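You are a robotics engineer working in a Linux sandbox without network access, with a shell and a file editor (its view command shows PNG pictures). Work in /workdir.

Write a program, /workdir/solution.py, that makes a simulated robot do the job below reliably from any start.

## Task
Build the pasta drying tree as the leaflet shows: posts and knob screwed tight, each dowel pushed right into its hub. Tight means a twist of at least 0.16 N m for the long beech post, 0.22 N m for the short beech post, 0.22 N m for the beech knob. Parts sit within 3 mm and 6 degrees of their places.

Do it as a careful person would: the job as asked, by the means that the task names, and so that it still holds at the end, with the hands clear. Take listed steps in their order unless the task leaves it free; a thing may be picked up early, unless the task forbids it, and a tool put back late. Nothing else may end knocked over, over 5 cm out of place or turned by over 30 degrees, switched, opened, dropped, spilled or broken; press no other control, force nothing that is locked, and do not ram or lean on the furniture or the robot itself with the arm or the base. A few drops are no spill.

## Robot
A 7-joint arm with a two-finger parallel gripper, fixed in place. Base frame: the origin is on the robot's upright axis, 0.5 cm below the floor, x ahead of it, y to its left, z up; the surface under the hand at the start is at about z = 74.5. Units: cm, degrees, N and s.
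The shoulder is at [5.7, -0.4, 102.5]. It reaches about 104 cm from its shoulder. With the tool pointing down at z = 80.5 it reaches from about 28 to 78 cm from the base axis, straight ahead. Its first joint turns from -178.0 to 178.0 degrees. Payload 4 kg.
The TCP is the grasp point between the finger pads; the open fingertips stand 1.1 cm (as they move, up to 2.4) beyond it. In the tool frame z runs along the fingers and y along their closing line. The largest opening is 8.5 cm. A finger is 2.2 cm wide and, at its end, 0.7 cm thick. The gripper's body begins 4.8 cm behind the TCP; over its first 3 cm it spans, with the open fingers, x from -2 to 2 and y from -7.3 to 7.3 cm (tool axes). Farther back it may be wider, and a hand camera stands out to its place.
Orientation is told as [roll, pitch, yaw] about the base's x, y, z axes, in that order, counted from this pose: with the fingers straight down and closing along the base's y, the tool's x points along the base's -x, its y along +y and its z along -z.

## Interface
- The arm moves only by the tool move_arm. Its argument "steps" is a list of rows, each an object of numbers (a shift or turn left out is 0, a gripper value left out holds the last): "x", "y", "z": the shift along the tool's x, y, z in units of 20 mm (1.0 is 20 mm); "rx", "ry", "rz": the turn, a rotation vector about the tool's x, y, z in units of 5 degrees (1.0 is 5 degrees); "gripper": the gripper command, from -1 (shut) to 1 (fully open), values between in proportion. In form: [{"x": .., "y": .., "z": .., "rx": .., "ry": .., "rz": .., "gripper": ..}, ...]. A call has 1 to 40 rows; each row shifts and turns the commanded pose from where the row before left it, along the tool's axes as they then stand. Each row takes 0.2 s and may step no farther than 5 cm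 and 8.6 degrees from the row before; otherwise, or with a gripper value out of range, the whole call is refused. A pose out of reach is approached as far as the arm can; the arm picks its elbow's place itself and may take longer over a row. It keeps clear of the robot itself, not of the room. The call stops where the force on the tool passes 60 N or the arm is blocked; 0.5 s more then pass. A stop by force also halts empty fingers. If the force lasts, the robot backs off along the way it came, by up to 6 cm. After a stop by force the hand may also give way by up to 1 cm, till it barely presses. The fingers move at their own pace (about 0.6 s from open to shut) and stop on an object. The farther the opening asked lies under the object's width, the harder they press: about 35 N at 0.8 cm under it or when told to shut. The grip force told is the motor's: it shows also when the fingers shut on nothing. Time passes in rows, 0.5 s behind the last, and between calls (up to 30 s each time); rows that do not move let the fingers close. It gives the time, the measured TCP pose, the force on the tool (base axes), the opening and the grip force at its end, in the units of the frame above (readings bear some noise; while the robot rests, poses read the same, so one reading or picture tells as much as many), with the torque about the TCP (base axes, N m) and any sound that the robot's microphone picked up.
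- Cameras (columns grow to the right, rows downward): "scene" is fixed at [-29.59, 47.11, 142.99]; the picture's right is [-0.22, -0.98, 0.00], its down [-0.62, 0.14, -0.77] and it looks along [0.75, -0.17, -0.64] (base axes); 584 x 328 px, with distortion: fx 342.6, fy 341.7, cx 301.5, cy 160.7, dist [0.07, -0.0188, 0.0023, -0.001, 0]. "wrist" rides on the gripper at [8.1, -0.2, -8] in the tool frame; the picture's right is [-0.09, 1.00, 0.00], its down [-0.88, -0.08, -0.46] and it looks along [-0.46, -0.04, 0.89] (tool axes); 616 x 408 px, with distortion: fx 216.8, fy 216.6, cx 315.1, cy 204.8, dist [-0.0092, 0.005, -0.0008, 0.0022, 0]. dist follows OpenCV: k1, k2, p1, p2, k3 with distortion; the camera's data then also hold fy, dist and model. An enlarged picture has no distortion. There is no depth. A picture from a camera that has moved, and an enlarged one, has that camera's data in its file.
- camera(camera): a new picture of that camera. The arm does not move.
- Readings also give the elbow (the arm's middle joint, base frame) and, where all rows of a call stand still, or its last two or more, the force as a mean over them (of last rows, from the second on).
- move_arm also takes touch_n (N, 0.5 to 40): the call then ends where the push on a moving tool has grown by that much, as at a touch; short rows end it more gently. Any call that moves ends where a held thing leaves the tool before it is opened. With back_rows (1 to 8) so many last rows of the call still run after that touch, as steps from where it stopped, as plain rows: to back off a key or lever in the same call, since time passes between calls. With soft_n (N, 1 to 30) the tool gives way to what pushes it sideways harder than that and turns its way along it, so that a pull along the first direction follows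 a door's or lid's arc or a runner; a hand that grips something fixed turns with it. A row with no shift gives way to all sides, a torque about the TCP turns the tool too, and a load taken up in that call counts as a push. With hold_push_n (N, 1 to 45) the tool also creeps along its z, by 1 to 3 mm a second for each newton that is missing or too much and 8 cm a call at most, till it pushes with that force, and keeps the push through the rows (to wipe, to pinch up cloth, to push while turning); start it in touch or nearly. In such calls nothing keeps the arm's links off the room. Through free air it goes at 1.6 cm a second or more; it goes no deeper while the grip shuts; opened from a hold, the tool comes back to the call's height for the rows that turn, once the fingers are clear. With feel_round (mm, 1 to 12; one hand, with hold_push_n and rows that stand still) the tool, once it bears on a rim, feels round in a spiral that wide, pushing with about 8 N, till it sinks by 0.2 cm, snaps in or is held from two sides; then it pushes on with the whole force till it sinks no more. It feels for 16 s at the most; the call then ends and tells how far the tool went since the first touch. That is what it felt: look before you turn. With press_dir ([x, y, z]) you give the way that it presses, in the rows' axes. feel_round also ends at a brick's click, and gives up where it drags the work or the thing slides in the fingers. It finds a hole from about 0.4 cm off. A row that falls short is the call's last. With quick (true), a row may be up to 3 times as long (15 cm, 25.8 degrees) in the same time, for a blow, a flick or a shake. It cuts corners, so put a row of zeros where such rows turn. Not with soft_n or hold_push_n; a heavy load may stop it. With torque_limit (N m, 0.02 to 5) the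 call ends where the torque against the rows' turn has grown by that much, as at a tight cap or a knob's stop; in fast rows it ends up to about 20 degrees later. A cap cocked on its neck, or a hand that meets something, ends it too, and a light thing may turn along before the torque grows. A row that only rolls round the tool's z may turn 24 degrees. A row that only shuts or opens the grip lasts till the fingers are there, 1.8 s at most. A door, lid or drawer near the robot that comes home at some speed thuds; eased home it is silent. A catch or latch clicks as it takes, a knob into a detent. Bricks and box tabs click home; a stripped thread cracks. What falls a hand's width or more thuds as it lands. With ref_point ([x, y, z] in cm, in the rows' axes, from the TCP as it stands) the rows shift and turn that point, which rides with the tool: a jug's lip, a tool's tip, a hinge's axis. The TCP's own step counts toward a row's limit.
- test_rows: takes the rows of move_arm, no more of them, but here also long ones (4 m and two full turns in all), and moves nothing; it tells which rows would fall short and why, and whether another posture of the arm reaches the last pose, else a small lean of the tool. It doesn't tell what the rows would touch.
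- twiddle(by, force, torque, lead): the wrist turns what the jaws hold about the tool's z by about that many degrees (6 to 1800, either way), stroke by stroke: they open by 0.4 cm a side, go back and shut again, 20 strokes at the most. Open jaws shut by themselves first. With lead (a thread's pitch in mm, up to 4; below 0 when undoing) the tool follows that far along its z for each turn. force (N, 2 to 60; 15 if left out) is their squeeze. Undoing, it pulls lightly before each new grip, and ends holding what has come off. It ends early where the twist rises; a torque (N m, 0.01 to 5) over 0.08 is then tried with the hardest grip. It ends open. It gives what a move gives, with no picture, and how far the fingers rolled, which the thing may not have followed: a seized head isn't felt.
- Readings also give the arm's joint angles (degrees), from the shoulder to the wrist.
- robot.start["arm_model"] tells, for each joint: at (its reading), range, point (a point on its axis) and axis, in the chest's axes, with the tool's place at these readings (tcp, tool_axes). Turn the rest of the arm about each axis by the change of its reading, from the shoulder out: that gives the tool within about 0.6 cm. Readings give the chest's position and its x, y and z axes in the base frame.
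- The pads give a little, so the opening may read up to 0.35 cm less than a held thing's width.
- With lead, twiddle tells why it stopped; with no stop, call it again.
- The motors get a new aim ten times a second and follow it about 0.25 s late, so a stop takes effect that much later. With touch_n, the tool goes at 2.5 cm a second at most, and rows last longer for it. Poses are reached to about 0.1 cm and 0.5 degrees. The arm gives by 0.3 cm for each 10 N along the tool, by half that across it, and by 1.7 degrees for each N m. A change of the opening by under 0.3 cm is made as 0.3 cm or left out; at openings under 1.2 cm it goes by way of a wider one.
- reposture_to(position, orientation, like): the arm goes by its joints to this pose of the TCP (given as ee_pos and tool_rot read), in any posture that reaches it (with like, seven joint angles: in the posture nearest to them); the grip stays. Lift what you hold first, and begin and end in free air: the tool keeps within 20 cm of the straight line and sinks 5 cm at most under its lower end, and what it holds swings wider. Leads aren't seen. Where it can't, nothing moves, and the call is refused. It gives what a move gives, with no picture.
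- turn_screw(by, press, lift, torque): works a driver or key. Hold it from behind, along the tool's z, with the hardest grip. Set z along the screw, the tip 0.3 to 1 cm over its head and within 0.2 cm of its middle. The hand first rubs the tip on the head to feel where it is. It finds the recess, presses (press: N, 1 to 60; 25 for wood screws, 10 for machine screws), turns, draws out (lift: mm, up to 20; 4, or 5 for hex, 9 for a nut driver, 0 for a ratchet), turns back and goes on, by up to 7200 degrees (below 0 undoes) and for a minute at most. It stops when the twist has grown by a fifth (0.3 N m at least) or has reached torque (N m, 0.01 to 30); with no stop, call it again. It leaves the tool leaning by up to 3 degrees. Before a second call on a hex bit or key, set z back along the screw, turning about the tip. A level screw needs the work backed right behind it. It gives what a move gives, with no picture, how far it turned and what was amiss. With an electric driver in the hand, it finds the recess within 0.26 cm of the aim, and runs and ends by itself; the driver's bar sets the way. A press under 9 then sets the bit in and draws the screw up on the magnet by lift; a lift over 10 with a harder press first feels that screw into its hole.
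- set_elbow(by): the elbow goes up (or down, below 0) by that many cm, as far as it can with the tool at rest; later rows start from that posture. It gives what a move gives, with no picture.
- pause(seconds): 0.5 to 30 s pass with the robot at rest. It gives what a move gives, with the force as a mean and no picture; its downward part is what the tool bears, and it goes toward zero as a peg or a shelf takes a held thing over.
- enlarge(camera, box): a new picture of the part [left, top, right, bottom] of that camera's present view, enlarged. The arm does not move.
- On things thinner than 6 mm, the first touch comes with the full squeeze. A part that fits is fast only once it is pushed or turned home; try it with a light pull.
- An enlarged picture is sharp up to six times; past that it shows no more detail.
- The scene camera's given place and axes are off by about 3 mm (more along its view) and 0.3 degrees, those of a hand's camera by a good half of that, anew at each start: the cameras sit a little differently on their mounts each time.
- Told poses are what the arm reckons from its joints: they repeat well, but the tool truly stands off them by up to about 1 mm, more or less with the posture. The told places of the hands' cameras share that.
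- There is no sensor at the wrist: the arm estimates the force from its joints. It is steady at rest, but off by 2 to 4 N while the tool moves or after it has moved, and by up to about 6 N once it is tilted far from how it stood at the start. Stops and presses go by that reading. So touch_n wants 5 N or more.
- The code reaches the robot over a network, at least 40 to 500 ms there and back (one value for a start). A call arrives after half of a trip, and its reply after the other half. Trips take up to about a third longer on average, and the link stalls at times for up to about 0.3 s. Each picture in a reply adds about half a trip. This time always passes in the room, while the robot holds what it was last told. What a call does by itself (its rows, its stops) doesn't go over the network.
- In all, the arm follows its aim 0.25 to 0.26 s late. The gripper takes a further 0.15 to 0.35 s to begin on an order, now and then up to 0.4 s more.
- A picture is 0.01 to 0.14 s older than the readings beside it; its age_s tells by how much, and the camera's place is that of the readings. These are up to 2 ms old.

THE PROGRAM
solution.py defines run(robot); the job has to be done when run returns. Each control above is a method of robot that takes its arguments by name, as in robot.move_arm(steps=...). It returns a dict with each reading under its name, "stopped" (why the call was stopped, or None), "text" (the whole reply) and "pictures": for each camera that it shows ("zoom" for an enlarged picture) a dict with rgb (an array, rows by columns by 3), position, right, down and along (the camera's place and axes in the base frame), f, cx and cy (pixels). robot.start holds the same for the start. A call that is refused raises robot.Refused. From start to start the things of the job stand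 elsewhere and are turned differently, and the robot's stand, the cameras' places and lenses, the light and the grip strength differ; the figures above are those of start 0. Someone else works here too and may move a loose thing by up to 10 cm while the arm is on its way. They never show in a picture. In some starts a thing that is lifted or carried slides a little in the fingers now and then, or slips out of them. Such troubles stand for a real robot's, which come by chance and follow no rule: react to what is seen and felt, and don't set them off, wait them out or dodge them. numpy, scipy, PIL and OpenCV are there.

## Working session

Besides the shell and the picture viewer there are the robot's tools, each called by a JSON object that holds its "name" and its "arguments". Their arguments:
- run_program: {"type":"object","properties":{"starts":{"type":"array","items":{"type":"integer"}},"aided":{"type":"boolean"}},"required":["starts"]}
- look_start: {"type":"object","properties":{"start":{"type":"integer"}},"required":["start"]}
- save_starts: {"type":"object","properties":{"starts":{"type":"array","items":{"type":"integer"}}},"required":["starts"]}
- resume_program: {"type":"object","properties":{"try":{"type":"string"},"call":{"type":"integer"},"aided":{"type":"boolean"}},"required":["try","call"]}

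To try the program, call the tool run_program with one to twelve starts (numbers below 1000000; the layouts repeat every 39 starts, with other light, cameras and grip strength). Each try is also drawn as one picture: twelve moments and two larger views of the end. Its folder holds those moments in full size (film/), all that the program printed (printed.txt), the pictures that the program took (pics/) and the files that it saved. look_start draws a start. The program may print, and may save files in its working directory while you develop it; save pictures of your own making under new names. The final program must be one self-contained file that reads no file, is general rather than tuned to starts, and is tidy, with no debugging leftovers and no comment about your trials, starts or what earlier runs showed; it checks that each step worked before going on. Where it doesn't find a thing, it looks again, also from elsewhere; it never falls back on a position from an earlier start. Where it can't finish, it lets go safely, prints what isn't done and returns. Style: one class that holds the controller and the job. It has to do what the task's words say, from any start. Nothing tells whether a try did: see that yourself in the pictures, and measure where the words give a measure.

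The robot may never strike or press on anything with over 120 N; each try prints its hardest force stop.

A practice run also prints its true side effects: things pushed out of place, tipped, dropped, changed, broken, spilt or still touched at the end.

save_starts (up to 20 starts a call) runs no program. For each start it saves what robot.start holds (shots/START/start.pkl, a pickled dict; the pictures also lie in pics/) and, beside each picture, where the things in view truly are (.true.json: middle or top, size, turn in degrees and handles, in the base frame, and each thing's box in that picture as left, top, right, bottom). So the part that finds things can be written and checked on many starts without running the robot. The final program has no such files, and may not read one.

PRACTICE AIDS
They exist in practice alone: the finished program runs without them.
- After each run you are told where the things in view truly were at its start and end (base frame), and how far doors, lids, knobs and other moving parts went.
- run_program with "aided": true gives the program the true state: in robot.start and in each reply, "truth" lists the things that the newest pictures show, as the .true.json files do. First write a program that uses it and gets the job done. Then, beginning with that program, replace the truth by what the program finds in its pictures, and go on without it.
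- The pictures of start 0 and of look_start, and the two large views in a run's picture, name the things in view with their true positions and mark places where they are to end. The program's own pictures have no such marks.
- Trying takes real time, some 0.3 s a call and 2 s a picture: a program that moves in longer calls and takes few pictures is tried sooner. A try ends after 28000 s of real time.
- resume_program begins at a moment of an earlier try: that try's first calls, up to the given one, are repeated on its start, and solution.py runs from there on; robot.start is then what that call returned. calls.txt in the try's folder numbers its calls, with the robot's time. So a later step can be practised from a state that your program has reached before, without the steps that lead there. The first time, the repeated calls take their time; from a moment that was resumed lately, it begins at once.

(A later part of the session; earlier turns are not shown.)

```bash
cd /workdir && sed -n 420,860p dev/main.py
```

```text
        hue, strength = np.degrees(np.arctan2(blue, red)) % 360, np.hypot(red, blue)
        labels = np.select([strength < 0.11, (hue > 75) & (hue < 168), (hue >= 168) & (hue < 255),
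                            red > np.where(blue > -0.1, 0.2 - 1.8 * blue, 0.34 - 0.42 * blue)],
                           [GREY, TABLE, GREEN, RED], WOOD)
        colourless = (strength < 0.13) | (strength * view.rgb.max(2) < 12)
        hand = ndimage.binary_opening(view.hand & colourless, iterations=2)
        view.labels = np.where(hand, HIDDEN, labels).astype(np.uint8)

    def hand_mask(self, view):
        """The pixels that may show the fingers or the palm."""
        half, tip = self.opening / 2, fingertip(self.opening)
        slabs = [[(1.4, half - 0.3, half + 1.1, tip + 0.4), (1.5, half - 0.3, half + 2, tip - 4)],
                 [(2.3, half - 0.3, half + 3.2, tip - 3.4), (2.3, 0.3, 7.3, -7)],
                 [(2.4, -4, 4, -4.8), (3.5, -4, 4, -7.5)]]
        mask = np.zeros(view.rgb.shape[:2], np.uint8)
        for slab in slabs:
            for side in (1, -1):
                corners = np.array([(x, side * y, z) for wide, *ys, z in slab for x in (wide, -wide) for y in ys])
                pixels = self.project(view, apply(self.tool, corners))
                cv2.fillConvexPoly(mask, cv2.convexHull(pixels.astype(np.int32)), 1)
        return mask

    def eye(self, view):
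        return (view.pose @ self.mount_error)[:3, 3]

    def project(self, view, points):
        rays = apply(inv(view.pose @ self.mount_error), points)
        return (rays[..., :2] / np.maximum(rays[..., 2:], 0.5) * view.f + view.centre).astype(np.float32)

    def labels_at(self, view, points):
        return cv2.remap(view.labels, self.project(view, points), None, cv2.INTER_NEAREST, borderValue=HIDDEN)

    def colours_at(self, view, points):
        return cv2.remap(view.rgb, self.project(view, points), None, cv2.INTER_LINEAR, borderMode=cv2.BORDER_REPLICATE)

    # ---------------------------------------------------------------- outline fitting

    def outline(self, part, eye, spacing):
        """Points on a part's visible contour and hole rims, with the directions that lead off its colour."""
        heights, radii = self.profile(part.kind)
        local_eye = apply(inv(part.pose), eye)
        lengths = np.hypot(np.diff(heights), np.diff(radii))
        outward, upward = np.diff(heights) / lengths, -np.diff(radii) / lengths
        facing = outward * radii[1:] - upward * (local_eye[2] - heights[1:])
        limb = np.arccos(np.clip(facing / np.maximum(outward * norm(local_eye[:2]), 1e-6), -1, 1))
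        # The contour runs up each face at its limb angle and round each rim to the next face's angle.
        knots = [np.repeat(heights, 2)[1:-1], np.repeat(radii, 2)[1:-1], *np.repeat([limb, outward, upward], 2, 1)]
        runs = np.zeros(len(knots[0]))
        runs[1::2], runs[2::2] = lengths * (np.sin(limb) > 1e-3), radii[1:-1] * np.abs(np.diff(limb))
        marks = np.cumsum(runs + 1e-9)
        stations = np.arange(spacing / 2, marks[-1], spacing) + [[0], [1e-4]]
        height, radius, angle, out, up = (np.tile(np.interp(stations, marks, knot), 2) for knot in knots)
        angle = angle * np.repeat([1, -1], stations.shape[1]) + np.radians(bearing(local_eye))
        spoke = np.stack([np.cos(angle), np.sin(angle), 0 * angle], -1)
        points, onward = spoke * radius[..., None] + height[..., None] * Z
        normals = unit(np.cross(points - local_eye, onward - points))
        normals *= np.sign((normals * (spoke * out[..., None] + up[..., None] * Z)[0]).sum(1))[:, None]
        probes = (points + 0.06 * normals)[:, None] + unit(points - local_eye)[:, None] * np.arange(-9, 9, 0.3)[:, None]
        free = (norm(probes[..., :2], axis=-1) >= self.girth(part.kind, probes[..., 2])).all(1)
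        points, normals = points[free], normals[free]
        for hole in range(part.holes):
            frame = turn(Z, hole * 360 / part.holes) @ shift(heights[-1] / 2 * Z)
            if unit(apply(inv(frame), local_eye) - radii.max() * X)[0] > 0.35:
                angle = np.linspace(0, 2 * np.pi, 48, endpoint=False)
                across, above = HOLE_RADIUS * self.scale * np.array([np.cos(angle), np.sin(angle)])
                rim = apply(frame, np.column_stack([np.sqrt(radii.max() ** 2 - across ** 2), across, above]))
                inward = unit(np.cross(np.roll(rim, -1, 0) - np.roll(rim, 1, 0), rim - local_eye))
                points, normals = np.vstack([points, rim]), np.vstack([normals, inward])
        points, normals = apply(part.pose, points), normals @ part.pose[:3, :3].T
        seen = self.in_sight(points, eye, part)
        return points[seen], normals[seen]

    def in_sight(self, points, eye, owner):
        """Which points of a part are hidden neither by the tree, by the part in the hand nor by its own stud."""
        others = self.cylinders([part for part in [*self.tree[1:], self.held] if part and part is not owner])
        others = np.vstack([others, self.cylinders([owner])[1:]])
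        probes = points[:, None] + unit(eye - points)[:, None] * np.geomspace(0.4, 25, 30)[:, None]
        return (gaps(probes, others) > 0).all((1, 2))

    def edges(self, part, view, reach):
        """Looks up to reach cm to both sides of the outline for the edge of the part's colour."""
        eye = self.eye(view)
        pixel = norm(self.middle(part) - eye) / view.f
        points, normals = self.outline(part, eye, max(1.2 * pixel, self.size(part.kind)[1] / 30, 0.1))
        if not len(points):
            points, normals = np.array([eye + Z]), np.array([X])
        reach = max(reach, 2 * pixel)
        step = max(pixel / 2, reach / 30, 0.01)
        count = int(reach / step) + 6
        offsets = np.arange(-count, count + 1) * step
        probes = points[:, None] + normals[:, None] * offsets[:, None]
        labels = self.labels_at(view, probes)
        own = labels == SHAPES[part.kind].colour
        window = np.r_[np.full(5, 0.2), np.zeros(6)]
        passage = (ndimage.correlate1d(1.0 * own, window, mode="nearest")
                   * ndimage.correlate1d(1.0 * (~own & (labels != HIDDEN)), window[::-1], mode="nearest"))
        passage = ndimage.maximum_filter1d(passage * (passage > 0.6), 5) * (np.abs(offsets) <= reach)
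        colours = self.colours_at(view, probes)
        slope = norm(ndimage.gaussian_filter1d(colours - 0.7 * colours.mean(2, keepdims=True), 1, 1, order=1), axis=2)
        merit = passage * slope / (1 + (offsets / reach) ** 2)
        found = merit.max(1) > 0
        near = np.s_[:, count - 4:count + 5]
        by_hand = cv2.remap(view.hand, self.project(view, probes[near]), None, cv2.INTER_NEAREST).any(1)
        merged = own[near].all(1)
        return Record(points=points, normals=normals, misses=offsets[merit.argmax(1)], pixel=pixel, found=found,
                      seen=found | (labels[near] != HIDDEN).all(1), merged=merged, unclear=merged | (by_hand & ~found))

    def fit(self, part, views, reach, slack, basis=None, calibrate=False):
        """Moves the part's pose till its outline lies on the edges, and tells how well it then agrees.

        slack holds the expected errors along (cm) and about (degrees) the axes of basis.
        With calibrate, the parts' common scale and the camera's place on its mount are fitted too.
        """
        basis = shift(self.middle(part)) if basis is None else basis
        slack = np.r_[slack, np.multiply(calibrate, [0.05, 0.15, 0.15, 0.25, 0.17, 0.17, 0.17])]
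        total = np.zeros(13)

        def leverage(points, normals, frame):
            moments = np.radians(np.cross(points - frame[:3, 3], normals))
            return np.hstack([normals @ frame[:3, :3], moments @ frame[:3, :3]])

        for width in (reach, *np.geomspace(reach, 0.1, 5)):
            rows = []
            for view in views:
                edge = self.edges(part, view, width)
                points, normals = edge.points[edge.found], edge.normals[edge.found]
                noise = (0.15 * width + 0.4 * edge.pixel) * np.sqrt(max(len(points) / (4 if calibrate else 20), 1))
                rows.append(np.column_stack([
                    leverage(points, normals, basis), (normals * (points - part.pose[:3, 3])).sum(1),
                    -leverage(points, normals, view.pose @ self.mount_error), edge.misses[edge.found],
                    np.tile([noise, max(width / 3, 0.7 * edge.pixel)], (len(points), 1))]))
            rows = np.vstack(rows)
            slopes, (misses, noise, tolerance) = rows[:, :13] * slack, rows[:, 13:].T
            step = np.zeros(13)
            for _ in range(4):
                weights = 1 / (noise * (1 + ((misses - slopes @ step) / tolerance) ** 2)) ** 2
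                trust = 1 / (1 + ((total + step) / 2) ** 2)
                step = np.linalg.solve(slopes.T * weights @ slopes + np.diag(trust),
                                       slopes.T * weights @ misses - trust * total)
            total += step
            step = step * slack
            part.pose = basis @ shift(step[:3]) @ turn(step[3:6]) @ inv(basis) @ part.pose
            self.scale *= 1 + step[6]
            self.mount_error = self.mount_error @ shift(step[7:10]) @ turn(step[10:])
        return self.agreement(part, views)

    def agreement(self, part, views):
        """From 0 to 1, how much of the outline in sight lies on edges; the part's two ends count extra."""
        rows = []
        for view in views:
            edge = self.edges(part, view, 0.15)
            closeness = (edge.found & ~edge.unclear) * np.exp(-(edge.misses / (0.06 + 1.2 * edge.pixel)) ** 2)
            rows.append(np.array([closeness, edge.unclear, edge.normals @ part.pose[:3, 2]])[:, edge.seen])
        sure, unclear, lengthwise = np.hstack(rows)
        if len(sure) < 15:
            return 0.0
        hits = sure + unclear / 2
        at_ends = hits if part is self.held or part in self.tree else sure
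        ends = [at_ends[end].mean() for end in (lengthwise > 0.6, lengthwise < -0.6) if end.sum() > 2]
        return 0.75 * hits.mean() + 0.25 * min(ends + [hits.mean()])

    # ---------------------------------------------------------------- finding things

    def chart(self, views):
        """A top-down map of the work area: for each colour, its share of the views of each cell."""
        centre = apply(shift(self.shoulder) @ turn(Z, self.ahead), 50 * X)
        corner = np.r_[centre[:2] - MAP_CELL * MAP_CELLS / 2, self.table + RACK_HEIGHT * self.scale]
        cells = corner + MAP_CELL * np.dstack([*np.indices((MAP_CELLS,) * 2), np.zeros((MAP_CELLS,) * 2)])
        shares = np.zeros((6, MAP_CELLS, MAP_CELLS), np.float32)
        for view in views:
            steepness = unit(self.eye(view) - cells)[..., 2] ** 6
            shares += (self.labels_at(view, cells) == np.arange(6)[:, None, None]) * steepness
        shares[HIDDEN] = 1e-5
        return Record(cells=cells, shares=shares / shares.sum(0))

    def sightings(self, kind, chart, upright):
        """Poses at which the map shows a patch of the part's colour and shape, the likeliest first."""
        heights, radii = self.profile(kind)
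        backdrop = chart.shares[TABLE].copy()
        if self.tree and kind != "base":
            backdrop += chart.shares[GREY] * (gaps(chart.cells, self.cylinders(self.tree[:1]))[..., 0] < 1)
        own = chart.shares[SHAPES[kind].colour]
        half = int((max(heights[-1] / 2, radii.max()) + 3) / MAP_CELL)
        u, v = np.mgrid[-half:half + 1, -half:half + 1] * MAP_CELL
        headings = [0] if upright else np.arange(0, 180, 180 / int(2 * heights[-1] + 4))
        fills, surrounds = [], []
        for angle in np.radians(headings):
            along, across = u * np.cos(angle) + v * np.sin(angle), v * np.cos(angle) - u * np.sin(angle)
            girth = self.girth(kind, along + heights[-1] / 2)
            body = np.hypot(u, v) < radii.max() if upright else np.abs(across) < girth
            distance = ndimage.distance_transform_edt(~body) * MAP_CELL - radii.max() / 8
            ring = (distance > 0.25) & (distance < 1.2)
            fills.append(cv2.filter2D(own, -1, body / body.sum()))
            surrounds.append(cv2.filter2D(backdrop, -1, ring / ring.sum()))
        scores = np.multiply(fills, surrounds)
        best, way = scores.max(0), scores.argmax(0)
        peaks = np.argwhere((best > 0.25) & (best == ndimage.maximum_filter(best, 9)))
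        peaks = sorted(map(tuple, peaks), key=lambda peak: -best[peak])[:30 if "dowel" in kind else 4]
        if upright:
            return [shift([*chart.cells[peak][:2], self.table]) for peak in peaks]
        flips = [0] if not SHAPES[kind].thread else range(0, 360, 180 if self.slender(kind) else 30)
        poses = []
        for peak in peaks:
            floors = [RACK_HEIGHT * self.scale - radii.max()] * ("dowel" in kind)
            if not floors or surrounds[way[peak]][peak] > 0.7:
                floors.append(0)
            poses += [self.lying(kind, chart.cells[peak], headings[way[peak]] + flip, self.table + floor)
                      for flip in flips for floor in floors]
        return poses

    def finish(self, dowel, views):
        """How light a dowel is beside the table, and how evenly so along its length."""
        line = apply(dowel.pose, np.outer(np.linspace(0.1, 0.9, 40) * self.size(dowel.kind)[0], Z))[None]
        ring = self.middle(dowel) + apply(turn(Z, np.arange(0, 360, 6)), 9 * X)[None]
        looks = []
        for view in views:
            wood = self.colours_at(view, line).sum(2)[self.labels_at(view, line) != HIDDEN]
            table = self.colours_at(view, ring).sum(2)[self.labels_at(view, ring) == TABLE]
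            if len(wood) > 20 and len(table) > 3:
                looks.append((np.median(wood) / np.median(table), np.percentile(wood, 15) / np.percentile(wood, 85)))
        lightness, evenness = np.transpose(looks or [(self.dowel_lightness, 1)])
        return np.median(lightness), evenness.max()

    def stud_contrast(self, post, view):
        """How much the line where a post's stud should be stands out from what lies to both sides of it."""
        line = self.top(post) + np.outer(np.linspace(0.3, 0.9, 10) * self.size(post.kind)[2], post.pose[:3, 2])
        aside = unit(np.cross(post.pose[:3, 2], line - self.eye(view)))
        stud, *sides = self.colours_at(view, np.array([line, line + aside, line - aside]))
        return np.median((norm(stud - sides, axis=2) / (norm(sides, axis=2) + 30)).min(0))

    def likeness(self, part, views):
        """From 0 to 1, whether a post has its stud where it should, and a dowel is not a rack's dark, notched rail."""
        if SHAPES[part.kind].stud:
            return np.interp(np.mean([self.stud_contrast(part, view) for view in views]), [0.03, 0.1], [0.75, 1])
        if "dowel" in part.kind:
            lightness, evenness = self.finish(part, views)
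            edges = [self.edges(part, view, 0.15) for view in views]
            fullest = max(edge.seen.mean() for edge in edges)
            touches_wood = all(edge.merged.mean() > 0.03 for edge in edges if edge.seen.mean() > 0.8 * fullest)
            raised = self.middle(part)[2] > self.table + 1.1
            return (np.interp(lightness / self.dowel_lightness, [0.4, 0.9], [0.5, 1])
                    * np.interp(evenness, [0.65, 0.92], [0.5, 1]) * (1 if raised == touches_wood else 0.85))
        return 1.0

    def guesses(self, kind, pose, views):
        """Fits of a part near a pose, each with its merit: resting there, or propped up by something."""
        resting, propped = new_part(kind, pose), new_part(kind, pose)
        views = sorted(views, key=lambda view: norm(self.eye(view) - self.middle(resting)))[:3]
        merit = self.fit(resting, views, 0.9, [0.5, 0.5, 0.05, 0, 0, 5]) * self.likeness(resting, views)
        yield merit, resting
        if 0.25 < merit < 0.75:
            tilt = 0 if pose[2, 2] > 0.99 else 5
            merit = self.fit(propped, views, 1.2, [0.5, 0.5, 1, tilt, tilt, 5]) * self.likeness(propped, views)
            yield merit - 0.07, propped

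    def find_parts(self, chart, views):
        """Finds all the parts that are neither in the tree nor in the hand."""
        known = self.tree + [self.held] * bool(self.held)
        candidates = []
        for kind in list(SHAPES)[1:]:
            if self.missing(kind, known):
                poses = [part.pose for part in self.loose if part.kind == kind]
                for upright in (False,) if "dowel" in kind else (False, True):
                    poses += self.sightings(kind, chart, upright)
                for pose in poses:
                    candidates += [(merit - 0.1 * excess(1.5, self.inland(part)), part)
                                   for merit, part in self.guesses(kind, pose, views)]
        found = []
        for merit, part in sorted(candidates, key=lambda candidate: 0.2 * self.mistrust(candidate[1]) - candidate[0]):
            core = apply(part.pose, self.balls(part.kind)[:, :3])
            overlap = (gaps(core, self.cylinders(known + found)) < 0.3).any(1).mean()
            plausible = core[:, 2].min() > self.table and norm(self.middle(part) - self.shoulder) < 95
            if merit > 0.55 and overlap < 0.3 and plausible and self.missing(part.kind, known + found):
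                found.append(part)
        return found

    def inland(self, part):
        """How far a part is from the table's border."""
        return self.ground.inland[norm(self.ground.cells - self.middle(part), axis=1).argmin()]

    def mistrust(self, part):
        """How often the hand has reached in vain for such a part in this very pose."""
        cosines = np.array([other.pose[:3, 2] @ part.pose[:3, 2] for other in self.letdowns
                            if other.kind == part.kind and norm(self.middle(other) - self.middle(part)) < 1.5])
        return np.sum((cosines if SHAPES[part.kind].thread else np.abs(cosines)) > 0.95)

    @staticmethod
    def missing(kind, parts):
        wanted = {dowel: SHAPES[hub].holes for dowel, hub in BRANCHES}.get(kind, 1)
        return wanted - sum(part.kind == kind for part in parts)

    def find_base(self, chart, views, calibrate=False):
        before = self.scale, self.mount_error
        for pose in self.sightings("base", chart, True):
            base = new_part("base", pose)
            if self.fit(base, views, 2.0, [1, 1, 0.7 * calibrate, 0, 0, 0], calibrate=calibrate) > 0.65:
                if abs(self.scale - 1) < 0.2:
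                    return base
            self.scale, self.mount_error = before
        return None

    def map_room(self, chart):
        """Notes where the table top is and how widely the parts are spread on it; its far borders count as walls."""
        blue = ndimage.binary_opening(chart.shares[TABLE] > 0.5, iterations=3)
        near_blue = ndimage.distance_transform_edt(~blue) * MAP_CELL < 11
        inland = ndimage.distance_transform_edt(near_blue) * MAP_CELL - 11
        self.ground = Record(cells=chart.cells[::5, ::5].reshape(-1, 3), inland=inland[::5, ::5].ravel())
        wood = bearing(chart.cells[(chart.shares[WOOD] > 0.5) & (inland > 3)] - self.shoulder) - self.ahead
        self.sector = self.ahead + np.clip(np.percentile([0, *wood], [6, 94]), [-55, 26], [-26, 55])
        walls = []
        for heading in self.ahead + np.arange(-70, 70, 2.5):
            ray = apply(shift(self.shoulder) @ turn(Z, heading), np.outer(np.arange(30, 100, 0.5), X))
            index = ((ray - chart.cells[0, 0])[:, :2] / MAP_CELL).T
            depth = ndimage.map_coordinates(inland, index, order=0)
            seen = ndimage.map_coordinates(chart.shares[HIDDEN], index, order=0, cval=1) < 0.5
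            beyond = seen & (depth < -1) & (np.maximum.accumulate(depth) > 8)
            if beyond.any():
                walls.append([*ray[beyond.argmax(), :2], 0, *Z, 200, 0])
        self.walls = np.reshape(walls, (-1, 8))

    def lookout(self, heading, distance=54):
        lean = np.degrees(np.arcsin(-self.mount[0, 2])) - 7
        return (shift([*self.shoulder[:2], self.table + 41]) @ turn(Z, heading) @ shift(distance * X)
                @ turn(Y, -lean) @ turn(X, 180))

    def above(self, point, height, spin=0):
        """The tool pointing down over a point, turned by spin from the arm's own direction."""
        return shift(point + height * Z) @ turn(Z, bearing(point - self.shoulder) + spin) @ turn(X, 180)

    def survey(self, offset, distance):
        """Looks over the table from high above and takes stock of the parts."""
        headings = np.linspace(*self.sector, 5) + offset
        views = []
        for heading in headings[::-1] if bearing(self.aim[:3, 3] - self.shoulder) > self.ahead else headings:
            self.travel(self.lookout(heading, distance))
            views.append(self.picture())
        chart = self.chart(views)
        self.map_room(chart)
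        base = self.find_base(chart, views)
        if base and norm(self.top(base) - self.top(self.tree[0])) > 0.7:
            self.shift_tree(self.top(base) - self.top(self.tree[0]))
            # A tree that has been moved may have been turned as well, so its holes have to be found anew.
            for part in self.tree:
                part.holes = 0
        self.loose = self.find_parts(chart, views)
        dowels = [new_part(part.kind, part.pose) for part in self.loose if "dowel" in part.kind]
        self.racks += dowels
        if len(dowels) > 8:
            self.dowel_lightness = np.median([self.finish(dowel, views)[0] for dowel in dowels])

    def shift_tree(self, vector):
        for part in self.tree:
            part.pose = shift(vector * [1, 1, 0]) @ part.pose

    def portrait(self, part):
        length, radius, _ = self.size(part.kind)
        return self.picture(self.middle(part), np.hypot(length / 2, radius) + 1.5)

    def look_at(self, part, doubt):
        """Measures anew a part whose place is known to within about doubt cm."""
        before, views = part.pose, [self.portrait(part)]
        tilt = 0 if part.pose[2, 2] > 0.99 else 2 * doubt
        fits = []
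        for nudge in 3 * doubt * np.array([0 * Z, -Z, X, -X, Y, -Y] if tilt else [0 * Z]):
            part.pose = shift(nudge) @ before
            merit = self.fit(part, views, 0.5 + 1.5 * doubt, [doubt, doubt, doubt / 4, tilt, tilt, 4 * tilt])
            fits.append((merit - 0.05 * nudge.any(), part.pose))
            if merit > 0.85:
                break
        (merit, measured), part.pose = max(fits, key=lambda fit: fit[0]), before
        if merit < 0.5:
            raise RuntimeError(f"the {part.kind} is not where it was")
        if part in self.tree and not tilt:
            self.shift_tree((measured - before)[:3, 3])
        part.pose = measured
        return views

    def genuine(self, part, views):
        """Whether close views bear out what the survey took a loose part for."""
        if "dowel" in part.kind:
            return np.prod(self.finish(part, views)) > 0.5 * self.dowel_lightness
        return self.agreement(part, views) > 0.6

    def look_at_held(self):
        """Measures how the held part sits in the fingers; a dowel is judged by its ends unless it has slid far."""
        part = self.held
        for whole in (False, True, False) if "dowel" in part.kind else (True,):
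            ends = (part.pose[:3, 3], 1.3), (self.top(part), 3)
            views = [self.portrait(part)] if whole else [self.picture(*end) for end in ends]
            if not whole and (views[1].labels == WOOD).mean() > 0.25:
                del views[1]
            fits = []
            for doubt in (1, 5):
                slack = [0.1 * doubt, 0.03, 0.1 * doubt, 0.3, doubt, 0.3]
                fits.append((self.fit(part, views, 0.9 + 0.1 * doubt, slack, self.tool) - 0.02 * doubt, part.pose))
            merit, part.pose = max(fits, key=lambda fit: fit[0])
            if merit > 0.7 and not whole:
                break
        if merit < 0.5:
            raise RuntimeError(f"the {part.kind} sits badly in the fingers")
        self.in_hand = inv(self.tool) @ part.pose

    # ---------------------------------------------------------------- taking and putting down

    def grasp(self, kind, height, slant):
        """The tool's pose in a part's frame, the width that the fingers meet there, and their opening before."""
        width = 2 * self.girth(kind, height * self.scale)
        pose = shift(height * self.scale * Z) @ turn(Y, -90 - slant) @ shift(-GRIP_POINT * (slant < 90) * Z)
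        return Record(pose=pose, width=width, opening=min(width + (1.3 if "dowel" in kind else 2.2), WIDE_OPEN))

    def grasps(self, kind):
        return [self.grasp(kind, *grip) for grip in SHAPES[kind].grips]

    def off_table(self, tools, grasp):
        """The tool poses, drawn back as far as the fingertips need to clear the table or a rack's cross-bar."""
        corners = [(x, y * (grasp.opening / 2 + 0.7), fingertip(grasp.width)) for x in (-1.1, 1.1) for y in (-1, 1)]
        floor = self.table + np.clip(apply(tools, GRIP_POINT * Z)[..., 2] - self.table - grasp.width, 0.15, 0.75)
        lack = excess(floor, apply(tools, np.array(corners))[..., 2].min(-1))
        return tools @ shift(np.multiply.outer(lack / np.minimum(tools[..., 2, 2], -0.3), Z))

    def best_hold(self, poses, grasp, ignore=None):
        """The easiest of all the ways to hold a part that has one of the poses."""
        spins = np.arange(0, 360, 5)
        tools = np.concatenate([pose @ turn(Z, bearing(pose[2]) + spins) @ grasp.pose for pose in poses])
        raised = self.off_table(tools, grasp)
        shallow = norm((raised - tools)[:, :3, 3], axis=1)
        costs = 2 * tools[:, 2, 1] ** 2 + 0.2 * shallow + 10 * excess(shallow, 1) + self.strain(raised)
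        for index in np.argsort(costs)[:60]:
            costs[index] += self.crowding(raised[index], grasp.opening, ignore) - 1000
        best = costs.argmin()
        return Record(cost=costs[best] + 1000, tool=raised[best], pose=poses[best // len(spins)])

    def plan_move(self, part, grasps, goals):
        """The grasp that suits both the part as it lies and a goal, with its tool pose; None if there is none."""
        poses, plans = [part.pose], []
        if not SHAPES[part.kind].thread and part not in self.tree:
            poses.append(part.pose @ shift(self.size(part.kind)[0] * Z) @ turn(X, 180))
        for rank, grasp in enumerate(grasps):
            here, there = self.best_hold(poses, grasp, part), self.best_hold(goals, grasp, part)
            if max(here.cost, there.cost) < 1.5:
                cost = here.cost + there.cost + rank * (0.5 if part.pose[2, 2] > 0.99 else 0.06)
```

```bash
cd /workdir && sed -n 860,1130p dev/main.py
```

```text
                cost = here.cost + there.cost + rank * (0.5 if part.pose[2, 2] > 0.99 else 0.06)
                plans.append(Record(cost=cost, grasp=grasp, tool=here.tool, pose=here.pose))
        return min(plans, key=lambda plan: plan.cost, default=None)

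    def carrying(self, goals):
        """The easiest way to hold the part in the hand at one of the goals."""
        return self.best_hold(goals, Record(pose=inv(self.in_hand), width=self.opening, opening=self.opening + 1))

    def aligned(self, tool, goal):
        """The pose next to tool in which the held part has the foot and the axis of goal."""
        held = tool @ self.in_hand
        swing = turn(np.degrees(np.cross(held[:3, 2], goal[:3, 2])))
        return shift(goal[:3, 3]) @ swing @ shift(-held[:3, 3]) @ tool

    def reach_round(self, part, grasp, tool):
        """Brings the open fingers round a part, making sure on the way that it has stayed in its place."""
        local = inv(part.pose) @ tool
        self.travel(tool @ shift(-8 * Z))
        self.grip(WIDE_OPEN)
        views = self.look_at(part, 0.4)
        if part in self.loose and not self.genuine(part, views):
            raise RuntimeError(f"the {part.kind} looks wrong from close by")
        self.grip(grasp.opening)
        tool = self.off_table(part.pose @ local, grasp)
        self.trim(tool @ shift(-6 * Z))
        if not self.glide(tool, 0.5, touch_n=10) and norm((self.tool - tool)[:3, 3]) > 0.4:
            raise RuntimeError(f"the fingers met something on their way to the {part.kind}")

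    def seize(self, part, plan):
        if not plan:
            raise RuntimeError(f"the {part.kind} is out of the hand's reach")
        part.pose = plan.pose
        self.reach_round(part, plan.grasp, plan.tool)
        self.look_at(part, 0.1)
        self.grip(0)
        if abs(self.opening + 0.1 - plan.grasp.width) > 0.45:
            self.grip(plan.grasp.opening)
            raise RuntimeError(f"the fingers missed the {part.kind}")
        local = inv(self.tool) @ part.pose
        self.in_hand = shift(local[:3, 3] * [1, 0, 1]) @ turn(Y, bearing(local[[2, 0], 2]))
        self.held, self.swing = part, [TWIST, -TWIST]

    def take(self, part, plan):
        self.letdowns.append(new_part(part.kind, part.pose))
        self.seize(part, plan)
        self.letdowns.pop()
        self.loose.remove(part)
        self.glide(self.within_reach(shift(4.5 * Z) @ self.aim), 1.0)

    def release(self):
        """Lets go and draws the hand back."""
        self.held = None
        self.grip(self.opening + 2)
        self.back_off(7)

    def resting_places(self, part, lane=()):
        """Poses in which a part can be left on a free and handy patch of the table, off the base's lane."""
        length, radius, stud = self.size(part.kind)
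        extent = length / 2 + stud if self.slender(part.kind) else radius
        cells, span = self.ground.cells, norm((self.ground.cells - self.shoulder)[:, :2], axis=1)
        others = [other for other in [*self.tree, *self.loose, *self.racks, *lane] if other is not part]
        room = np.min([gaps(cells + height * Z, self.cylinders(others)).min(1) for height in (0, 14, 24)], 0)
        costs = (excess(extent + 4, room) + 2 * excess(extent + 3, self.ground.inland) + excess(np.abs(span - 49), 9)
                 + 0.02 * norm(cells - self.middle(part), axis=1))
        spot = cells[costs.argmin()]
        lying = [self.lying(part.kind, spot, heading, self.table) for heading in range(0, 360, 30)]
        standing = [shift([*spot[:2], self.table])]
        return standing if part.pose[2, 2] > 0.9 else lying if self.slender(part.kind) else standing + lying

    def put_down(self, goals):
        hold = self.carrying(goals)
        self.travel(shift(4 * Z) @ hold.tool)
        self.glide(shift(-0.1 * Z) @ hold.tool, 0.4, touch_n=7)
        self.held.pose = hold.pose
        self.loose.append(self.held)
        self.release()

    def set_aside(self, part, lane=()):
        """Moves a part to a free and handy patch of the table; a stubby one is stood upright if it can be."""
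        grips = SHAPES[part.kind].grips
        slants = (0, -12, 12, -24, 24) if self.slender(part.kind) else (68, 45, 24, 0, -24)
        grasps = [self.grasp(part.kind, *grip) for grip in grips[:1] + [(grips[-1][0], slant) for slant in slants]]
        grasps += [Record(**{**vars(grasp), "pose": grasp.pose @ turn(Z, 180)}) for grasp in grasps]
        goals = self.resting_places(part, lane)
        if not self.slender(part.kind) and self.plan_move(part, grasps, goals[:1]):
            del goals[1:]
        self.take(part, self.plan_move(part, grasps, goals))
        self.put_down(goals)

    def fetch(self, kind, goal):
        """Takes a part of this kind so that it can be brought to goal; it is laid anew first if need be."""
        for last_chance in (False, False, True):
            parts = [part for part in self.loose if part.kind == kind]
            parts.sort(key=lambda part: (self.mistrust(part), norm(self.middle(part) - self.top(self.tree[0]))))
            for part in parts:
                plan = self.plan_move(part, self.grasps(kind), [goal])
                if plan:
                    return self.take(part, plan)
            if last_chance or not parts:
                raise RuntimeError(f"no {kind} is in sight and in reach")
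            self.set_aside(parts[0])

    # ---------------------------------------------------------------- getting ready

    def unfold_arm(self):
        """Raises the hand over the table, with the elbow up and the wrist unwound."""
        goal = shift(4 * Z) @ self.lookout(self.ahead)
        for stop in (self.within_reach(shift((goal - self.aim)[2, 3] * Z) @ self.aim), goal):
            self.follow(self.route(stop))
        self.command("set_elbow", by=20)
        clear = not self.tree or self.tool[2, 3] > goal[2, 3] - 5
        if clear and np.abs(self.angles - self.joints(goal)).max() > 60:
            orientation = Rotation.from_matrix((goal @ turn(Y, 180))[:3, :3]).as_euler("xyz", degrees=True)
            with suppress(self.robot.Refused):
                self.command("reposture_to", position=goal[:3, 3].tolist(), orientation=orientation.tolist(),
                             like=self.joints(goal).tolist())

    def search_base(self):
        """Looks round for the base, trying the likely tints of the light."""
        views = []
        for offset in (0, 20, -20, 40, -40):
            self.travel(self.lookout(self.ahead + offset))
            views.append(self.picture())
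            for cast in CASTS:
                self.neutral = cast
                for view in views:
                    self.sort_colours(view)
                base = self.find_base(self.chart(views), views, calibrate=True)
                if base:
                    self.ahead = bearing(self.top(base) - self.shoulder)
                    self.map_room(self.chart(views))
                    return base
        raise RuntimeError("the base is not in sight")

    def get_bearings(self):
        """Learns the light's tint, the parts' scale, the table's height and the camera's true place from the base."""
        self.grip(WIDE_OPEN)
        self.unfold_arm()
        base = self.search_base()
        self.travel(self.above(self.top(base), 19))
        self.neutral = np.median(self.picture(self.top(base), 3).tint, (0, 1))
        views = []
        for height, spin in ((19, -90), (19, 90), (8, 90), (8, -90), (8, 0)):
            self.travel(self.above(self.top(base), height, spin))
            views.append(self.portrait(base))
            if self.fit(base, views, 1.5, [1, 1, 1, 0, 0, 0], calibrate=True) < 0.7:
                raise RuntimeError("the base is not where it was")
        self.grip(3)
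        self.glide(self.above(self.top(base), 4))
        if self.glide(self.above(self.top(base), 0.8), 0.15, touch_n=7):
            raise RuntimeError("the fingers did not feel the base")
        self.command("move_arm", steps=[{"z": 0}] * 6, hold_push_n=8)
        level = self.tool[2, 3] - fingertip(self.opening)
        self.back_off(6)
        self.grip(WIDE_OPEN)
        for _ in range(2):
            self.table = base.pose[2, 3] = level - self.size("base")[0]
            self.mount_error = np.eye(4)
            self.fit(base, views, 1.0, [1, 1, 0, 0, 0, 0], calibrate=True)
        self.tree = [base]
        for outlook in OUTLOOKS:
            self.survey(*outlook)
            if not any(self.missing(kind, self.tree + self.loose) for kind in SHAPES):
                break

    def choose_site(self):
        """Where the hand can get all round the tree, the base's lane to there, and the parts in that lane."""
        start, radius = self.middle(self.tree[0]), self.size("base")[1]
        sites = np.vstack([start, self.ground.cells[self.ground.inland > radius + 2]])
        sites[:, 2] = start[2]
        lanes = start + np.linspace(0, 1, 12)[:, None, None] * (sites - start)
        distance, span = norm(sites - start, axis=1), norm((sites - self.shoulder)[:, :2], axis=1)
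        costs = excess(np.abs(span - 44.5), 3.5) + 0.03 * distance + (distance > 0)
        costs += excess(22, gaps(sites, self.walls).min(1, initial=99))
        blocking = []
        for part in self.loose:
            room = gaps(lanes, self.cylinders([part])).min(2) - radius
            blocking.append(room.min(0) < np.minimum(3.5 if "dowel" in part.kind else 2.2, room[0] - 0.1))
            costs += blocking[-1] * (100 if "dowel" in part.kind else 1.5)
            if "dowel" in part.kind:
                costs += 0.3 * excess(25, norm(sites - self.middle(part), axis=1))
        best = costs.argmin()
        lane = [new_part("base", shift([*spot[:2], self.table])) for spot in lanes[:, best]]
        return lane, [part for part, blocks in zip(self.loose, blocking) if blocks[best]]

    def place_base(self):
        """Slides the base by its stud to where the hand can get all round the tree."""
        if self.held:
            self.put_down(self.resting_places(self.held))
        base = self.tree[0]
        lane, in_the_way = self.choose_site()
        site = self.top(lane[-1])
        if norm(site - self.top(base)) < 1:
            return
        for part in in_the_way:
            self.set_aside(part, lane)
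        height = fingertip(0.8) + 0.3
        spin = (bearing(site - self.top(base)) - bearing(self.top(base) - self.shoulder)) % 180 - 90
        self.reach_round(base, Record(width=0.8, opening=3), self.above(self.top(base), height, spin))
        self.grip(0)
        if self.opening > 0.3:
            self.glide(shift(site - self.top(base)) @ self.aim, 0.5, touch_n=35)
        self.release()
        self.shift_tree(self.tool[:3, 3] - self.top(base))
        self.grip(WIDE_OPEN)
        self.look_at(base, 0.6)
        if norm(site - self.top(base)) > 2:
            raise RuntimeError("the base did not come along")

    # ---------------------------------------------------------------- the trunk

    def stack(self, kind):
        """Sets the next part of the trunk on its stud and, if it has a thread, screws it tight."""
        seat = shift(self.top(self.tree[-1]))
        if not self.missing(kind, self.loose):
            self.fetch(kind, seat)
        if self.held:
            self.set_on_stud()
        elif not self.mounted(kind):
            # A part that is nowhere on the table may have slipped onto its stud.
            self.tree.append(new_part(kind, seat))
        part = self.tree[-1]
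        self.travel(self.above(self.top(part), 8))
        self.grip(WIDE_OPEN)
        try:
            self.look_at(part, 0.3)
        except RuntimeError:
            self.tree.pop()
            raise
        if SHAPES[kind].thread:
            self.screw_tight(part)

    def set_on_stud(self):
        part, below = self.held, self.tree[-1]
        stud = max(self.top(other)[2] + self.size(other.kind)[2] for other in self.tree) - self.top(below)[2]
        thread = SHAPES[part.kind].thread * self.scale
        hang = excess(apply(self.in_hand, self.balls(part.kind)[:, :3])[:, 2].max(), 0)
        self.travel(self.above(self.top(below), stud + hang + 5) @ shift([-5, 7, 0]))
        self.look_at(below, 0.3)
        seat = shift(self.top(below))
        self.travel(shift((stud + 2) * Z) @ self.carrying([seat]).tool)
        self.look_at_held()
        self.trim(self.aligned(self.tool, shift((stud + 0.6) * Z) @ seat))
        self.trim(self.aligned(self.tool, shift((stud + 0.4) * Z) @ seat))
        self.glide(self.aligned(self.aim, shift((thread - 0.4) * Z) @ seat), 0.15, touch_n=7)
        caught = seat[2, 3] + (thread + 0.2 if thread else 0.6)
        down = (-self.tool[2, :3]).tolist()
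        if thread:
            self.follow([self.aim] * 6, hold_push_n=8, press_dir=down)
        if part.pose[2, 3] > caught:
            self.command("move_arm", steps=[{"z": 0}] * 3, hold_push_n=8, feel_round=3, press_dir=down)
        if part.pose[2, 3] > caught:
            self.glide(shift((stud + 2) * Z) @ self.aim, 0.5)
            raise RuntimeError(f"the {part.kind} did not go onto its stud")
        if thread and self.in_hand[2, 2] < -0.9:
            # Held from above, it can be started on its thread, so that it cannot topple when it is let go.
            self.aim = self.tool
            self.follow(part.pose @ turn(Z, np.arange(-7, -150, -7)) @ inv(self.in_hand), hold_push_n=8)
        part.pose = shift(thread * Z) @ seat
        self.tree.append(part)
        self.release()

    def reach_over(self, part):
        grasp = self.grasps(part.kind)[0]
        self.reach_round(part, grasp, self.above(part.pose[:3, 3], grasp.pose[2, 3]))

    def screw_tight(self, part):
        """Turns a part from above till the wrist has met the tightening twist twice running."""
        self.reach_over(part)
        stops = 0
        # A light base may turn on the table before the full twist is reached.
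```

```bash
cd /workdir && sed -n 1130,1371p dev/main.py
```

```text
        # A light base may turn on the table before the full twist is reached.
        for torque in 4 * [TIGHT] + 4 * [TIGHT_ENOUGH]:
            reply = self.command("twiddle", by=900, force=20, torque=torque, lead=THREAD_LEAD)
            stops = stops + 1 if "torque asked for" in str(reply["stopped"]) else 0
            if stops == 2 or self.opening < 1:
                break
        self.release()
        if stops < 2:
            raise RuntimeError(f"the {part.kind} does not come tight")
        seat = self.top(self.tree[-2])
        part.pose = shift(seat)
        self.grip(WIDE_OPEN)
        self.look_at(part, 0.4)
        if part.pose[2, 3] > seat[2] + 0.3:
            raise RuntimeError(f"the {part.kind} has not come down onto its seat")

    # ---------------------------------------------------------------- the branches

    def face(self, hub, heading, distance=11):
        """Looks at a hub through the open fingers from the side that heading points to."""
        self.travel(shift(self.middle(hub)) @ turn(Z, heading) @ shift([distance, 0, 5.5]) @ turn(Y, 6) @ turn(X, 180))
        self.grip(WIDE_OPEN)
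        return self.portrait(hub)

    def find_holes(self, hub):
        """Measures a hub from three sides and finds which way its holes point."""
        count, (length, radius, _) = SHAPES[hub.kind].holes, self.size(hub.kind)
        hub.holes = 0
        views = [self.face(hub, bearing(hub.pose[:3, 3] - self.shoulder) + side) for side in (-90, 0, 90)]
        self.fit(hub, views, 1.0, [0.3, 0.3, 0.2, 0, 0, 0])
        angles = np.radians(np.arange(360))
        spokes = np.column_stack([np.cos(angles), np.sin(angles), 0 * angles]) @ hub.pose[:3, :3].T
        belt = self.middle(hub) + radius * spokes
        phase = 0
        for view in views:
            bare = ~np.isin(self.labels_at(view, belt[None])[0], (SHAPES[hub.kind].colour, HIDDEN))
            facing = (unit(self.eye(view) - belt) * spokes).sum(1) > 0.35
            phase += np.exp(1j * count * angles[bare & facing]).sum()
        hub.pose, hub.holes = hub.pose @ turn(Z, np.angle(phase, deg=True) / count), count
        if abs(phase) < 20 or self.fit(hub, views, 0.4, [0.1, 0.1, 0.1, 0, 0, 3]) < 0.6:
            hub.holes = 0
            raise RuntimeError(f"the holes of the {hub.kind} are not to be seen")
        for hole, dowel in hub.dowels.items():
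            dowel.pose = self.socket(hub, hole, excess(self.shortfall(hub, hole), 0))

    def turn_tree(self, hub):
        """Turns the tree by its knob, the tightening way, if a hole points at the arm, where the wrist runs out."""
        knob, pitch = self.mounted("knob"), 360 / hub.holes
        angle = (bearing(hub.pose[:3, 0]) - bearing(self.shoulder - hub.pose[:3, 3]) - pitch / 2) % pitch
        if abs(angle - pitch / 2) > 18:
            return
        self.reach_over(knob)
        self.grip(0)
        rise, axis = shift(0.3 * Z), shift(knob.pose[:3, 3])
        swing = axis @ turn(Z, -angle) @ inv(axis)
        # The slight rise takes most of the weight off the table.
        for move in (rise, swing, inv(rise)):
            self.glide(move @ self.aim, 0.1)
        self.release()
        for part in self.tree:
            part.pose = swing @ part.pose
        self.find_holes(hub)

    def check_branch(self, hub, hole):
        """Measures the dowel in a hole: by how much it stands short of home, and whether it hangs loose."""
        dowel = hub.dowels[hole]
        expected = excess(self.shortfall(hub, hole), 0)
        # From this distance the dowel's end shows against the base, not against the floor.
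        view = self.face(hub, bearing(dowel.pose[:3, 2]), max(11, 0.85 * self.size(dowel.kind)[0]))
        if self.fit(hub, [view], 0.8, [0.2, 0.2, 0.02, 0, 0, 0.5]) < 0.45:
            raise RuntimeError(f"the {hub.kind} is not where it was")
        dowel.pose = self.socket(hub, hole, expected)
        views = [self.picture(self.top(dowel), 2.5)]
        self.travel(min((self.aim @ shift(aside * Y) for aside in (-7, 7)), key=self.strain))
        views.append(self.picture(self.top(dowel), 2.5))
        if self.fit(dowel, views, 1.2, [0, 0, 1, 1, 2, 0], dowel.pose) < 0.45:
            self.tree.remove(hub.dowels.pop(hole))
            raise RuntimeError(f"the {dowel.kind} has not stayed in its hole")
        return self.shortfall(hub, hole), np.degrees(dowel.pose[2, 2]) < -1.2

    def shortfall(self, hub, hole):
        return apply(inv(self.socket(hub, hole)), hub.dowels[hole].pose[:3, 3])[2]

    def hole_picture(self, hub, hole):
        return self.picture(self.socket(hub, hole, HOLE_DEPTH * self.scale)[:3, 3], 1.8)

    def look_at_hole(self, hub, hole):
        if self.fit(hub, [self.hole_picture(hub, hole)], 0.6, [0.1, 0.1, 0.02, 0, 0, 0.3]) < 0.45:
            raise RuntimeError(f"the {hub.kind} is not where it was")

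    def enter_hole(self, hub, hole):
        """Brings the held dowel into line with a hole and its tip just inside."""
        depth = HOLE_DEPTH * self.scale
        stand_off = self.socket(hub, hole, depth + 2.4)
        # Beside the hole the tip shows against the hub's plain colour.
        beside = self.in_hand[:3, :3] @ [1.2, 1.55 * self.scale, 0]
        self.travel(self.carrying([stand_off]).tool @ shift(beside))
        self.look_at_held()
        self.trim(self.aligned(self.tool, stand_off))
        self.look_at_hole(hub, hole)
        for gap in (0.5, 0.2):
            self.trim(self.aligned(self.tool, self.socket(hub, hole, depth + gap)))
        hub.dowels[hole] = self.held
        self.tree.append(self.held)
        self.glide(self.aligned(self.aim, self.socket(hub, hole, depth - 0.3)), 0.2)

    def lean(self, hub, hole, expected, push=1):
        """How far a hole has gone back because the dowel's push (or pull, at -1) tilts the tree on the base's edge."""
        upright, socket = hub.pose, self.socket(hub, hole)
        arm = socket[:3, 3] - self.tree[0].pose[:3, 3] + push * self.size("base")[1] * socket[:3, 2]
        hinge, view = shift(-arm) @ socket, self.hole_picture(hub, hole)
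        hub.pose = hinge @ turn(Y, np.degrees(expected / arm[2])) @ inv(hinge) @ upright
        self.fit(hub, [view], 0.6, [0, 0.1, 0, 0, 0.7, 0], hinge)
        moved, hub.pose = self.socket(hub, hole), upright
        return -apply(inv(socket), moved[:3, 3])[2]

    def twist(self, feed):
        """Feeds the held dowel along its axis while twisting it to and fro; a straight push would tip the tree.

        Where the arm cannot swing all the way to one side, the swing is cut down on that side.
        """
        start, share = self.aim @ self.in_hand, np.linspace(0, 1, 17)[1:]
        for _ in range(4):
            angles = np.interp(share, [0, 0.25, 0.75, 1], [0, *self.swing, 0])
            if self.follow(start @ shift(np.outer(-feed * share, Z)) @ turn(Z, angles) @ inv(self.in_hand)):
                return
            reached = turning(inv(start) @ self.held.pose)[2]
            self.swing[int(reached < 0)] = 0.7 * reached
            self.glide(start @ inv(self.in_hand), 0.3)
        raise RuntimeError(f"the arm cannot twist the {self.held.kind}")

    def draw_out(self, hub, hole):
        """Twists the held dowel out of a hole and lifts it clear; tells whether it did, or the tree came along."""
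        lean = 0
        for _ in np.arange(self.shortfall(hub, hole), HOLE_DEPTH * self.scale + 1, 0.28):
            self.twist(-0.28)
            lean = self.lean(hub, hole, lean, push=-1)
            if lean < -0.45:
                self.glide(shift(lean * self.held.pose[:3, 2]) @ self.aim, 0.1)
                return False
        self.tree.remove(hub.dowels.pop(hole))
        self.glide(shift(1.5 * self.held.pose[:3, 2]) @ self.aim)
        self.glide(shift(6 * Z) @ self.aim)
        return True

    def twist_home(self, hub, hole):
        """Works the held dowel in till it goes no deeper and the tree begins to give way, then lets go."""
        dowel, mouth = self.held, HOLE_DEPTH * self.scale - 0.4
        short, lean = self.shortfall(hub, hole), 0
        # Held by the very fingertips, a dowel would roll out where the hole gets tight; it is gripped anew there.
        enough = 0.8 if norm(inv(self.in_hand)[:2, 3]) > 1.6 else -0.35
        for cycle in range(14):
            self.twist(np.clip(short + 0.3, 0.3, 0.45) - max(lean, 0))
            lean = self.lean(hub, hole, lean)
            before, short = short, self.shortfall(hub, hole) + lean
            home = short < 0.3 and before - short < 0.06 and lean > 0.13
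            if home or short < enough or (cycle > 2 and short > mouth):
                break
        if short > mouth and self.draw_out(hub, hole):
            raise RuntimeError(f"the {dowel.kind} did not enter its hole")
        self.glide(shift(excess(lean, 0.05) * dowel.pose[:3, 2] + 0.06 * Z) @ self.aim, 0.1)
        self.release()

    def add_branch(self, kind, hub_kind, rank):
        """Fills one hole of a hub; the holes nearest to and farthest from the arm get the handiest dowels."""
        hub = self.mounted(hub_kind)
        if not hub.holes:
            self.find_holes(hub)
            if not self.held:
                self.turn_tree(hub)
        if len(hub.dowels) <= rank:
            hole = max(set(range(hub.holes)) - set(hub.dowels),
                       key=lambda free: abs(self.socket(hub, free)[:3, 2] @ (hub.pose[:3, 3] - self.shoulder)))
            if not self.held:
                self.fetch(kind, self.socket(hub, hole, 1.0))
            self.enter_hole(hub, hole)
            self.twist_home(hub, hole)
        hole, dowel = list(hub.dowels.items())[-1]
        gap, loose = self.check_branch(hub, hole)
        for tolerance in (0.15, 0.25):
            if gap > tolerance or loose:
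                self.seize(dowel, self.plan_move(dowel, self.grasps(kind), [dowel.pose]))
                self.look_at_hole(hub, hole)
                if loose and gap < 0.3 and self.draw_out(hub, hole):
                    self.enter_hole(hub, hole)
                self.twist_home(hub, hole)
                gap, loose = self.check_branch(hub, hole)
        if gap > 0.25:
            raise RuntimeError(f"the {kind} is not right in")

    # ---------------------------------------------------------------- the job

    def recover(self, attempt):
        """Gets the hand clear after a mishap and takes stock anew."""
        if self.held in self.tree:
            self.held = None
        if not self.held:
            self.grip(max(self.opening, 2.4))
        self.back_off(5)
        if self.wound_up():
            self.unfold_arm()
        if self.held and attempt % 2 == 0:
            self.put_down(self.resting_places(self.held))
        if not self.held:
            self.grip(WIDE_OPEN)
        if self.tree:
            self.survey(*OUTLOOKS[(attempt - 1) % 3])

    def persist(self, step, *arguments):
        """Tries a step till it works, a few times at most; tells whether it did."""
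        for attempt in range(ATTEMPTS):
            try:
                if attempt:
                    self.recover(attempt)
                if self.wound_up():
                    self.unfold_arm()
                step(*arguments)
                return True
            except (RuntimeError, self.robot.Refused) as trouble:
                print(f"Trouble: {trouble}.")
        return False

    def withdraw(self):
        if self.held in self.tree:
            self.release()
        if self.held:
            self.put_down(self.resting_places(self.held))
        self.travel(self.lookout(self.ahead))

    def build(self):
        steps = [("find the parts", self.get_bearings), ("place the base", self.place_base)]
        steps += [(f"mount the {kind}", self.stack, kind) for kind in TRUNK]
        steps += [(f"push in {kind} {rank + 1}", self.add_branch, kind, hub, rank)
                  for kind, hub in BRANCHES for rank in range(SHAPES[hub].holes)]
        while steps and self.persist(*steps[0][1:]):
            del steps[0]
        self.persist(self.withdraw)
        print(f"Not done: {', '.join(name for name, *_ in steps)}." if steps else "The tree is built.")


def run(robot):
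    TreeBuilder(robot).build()
```

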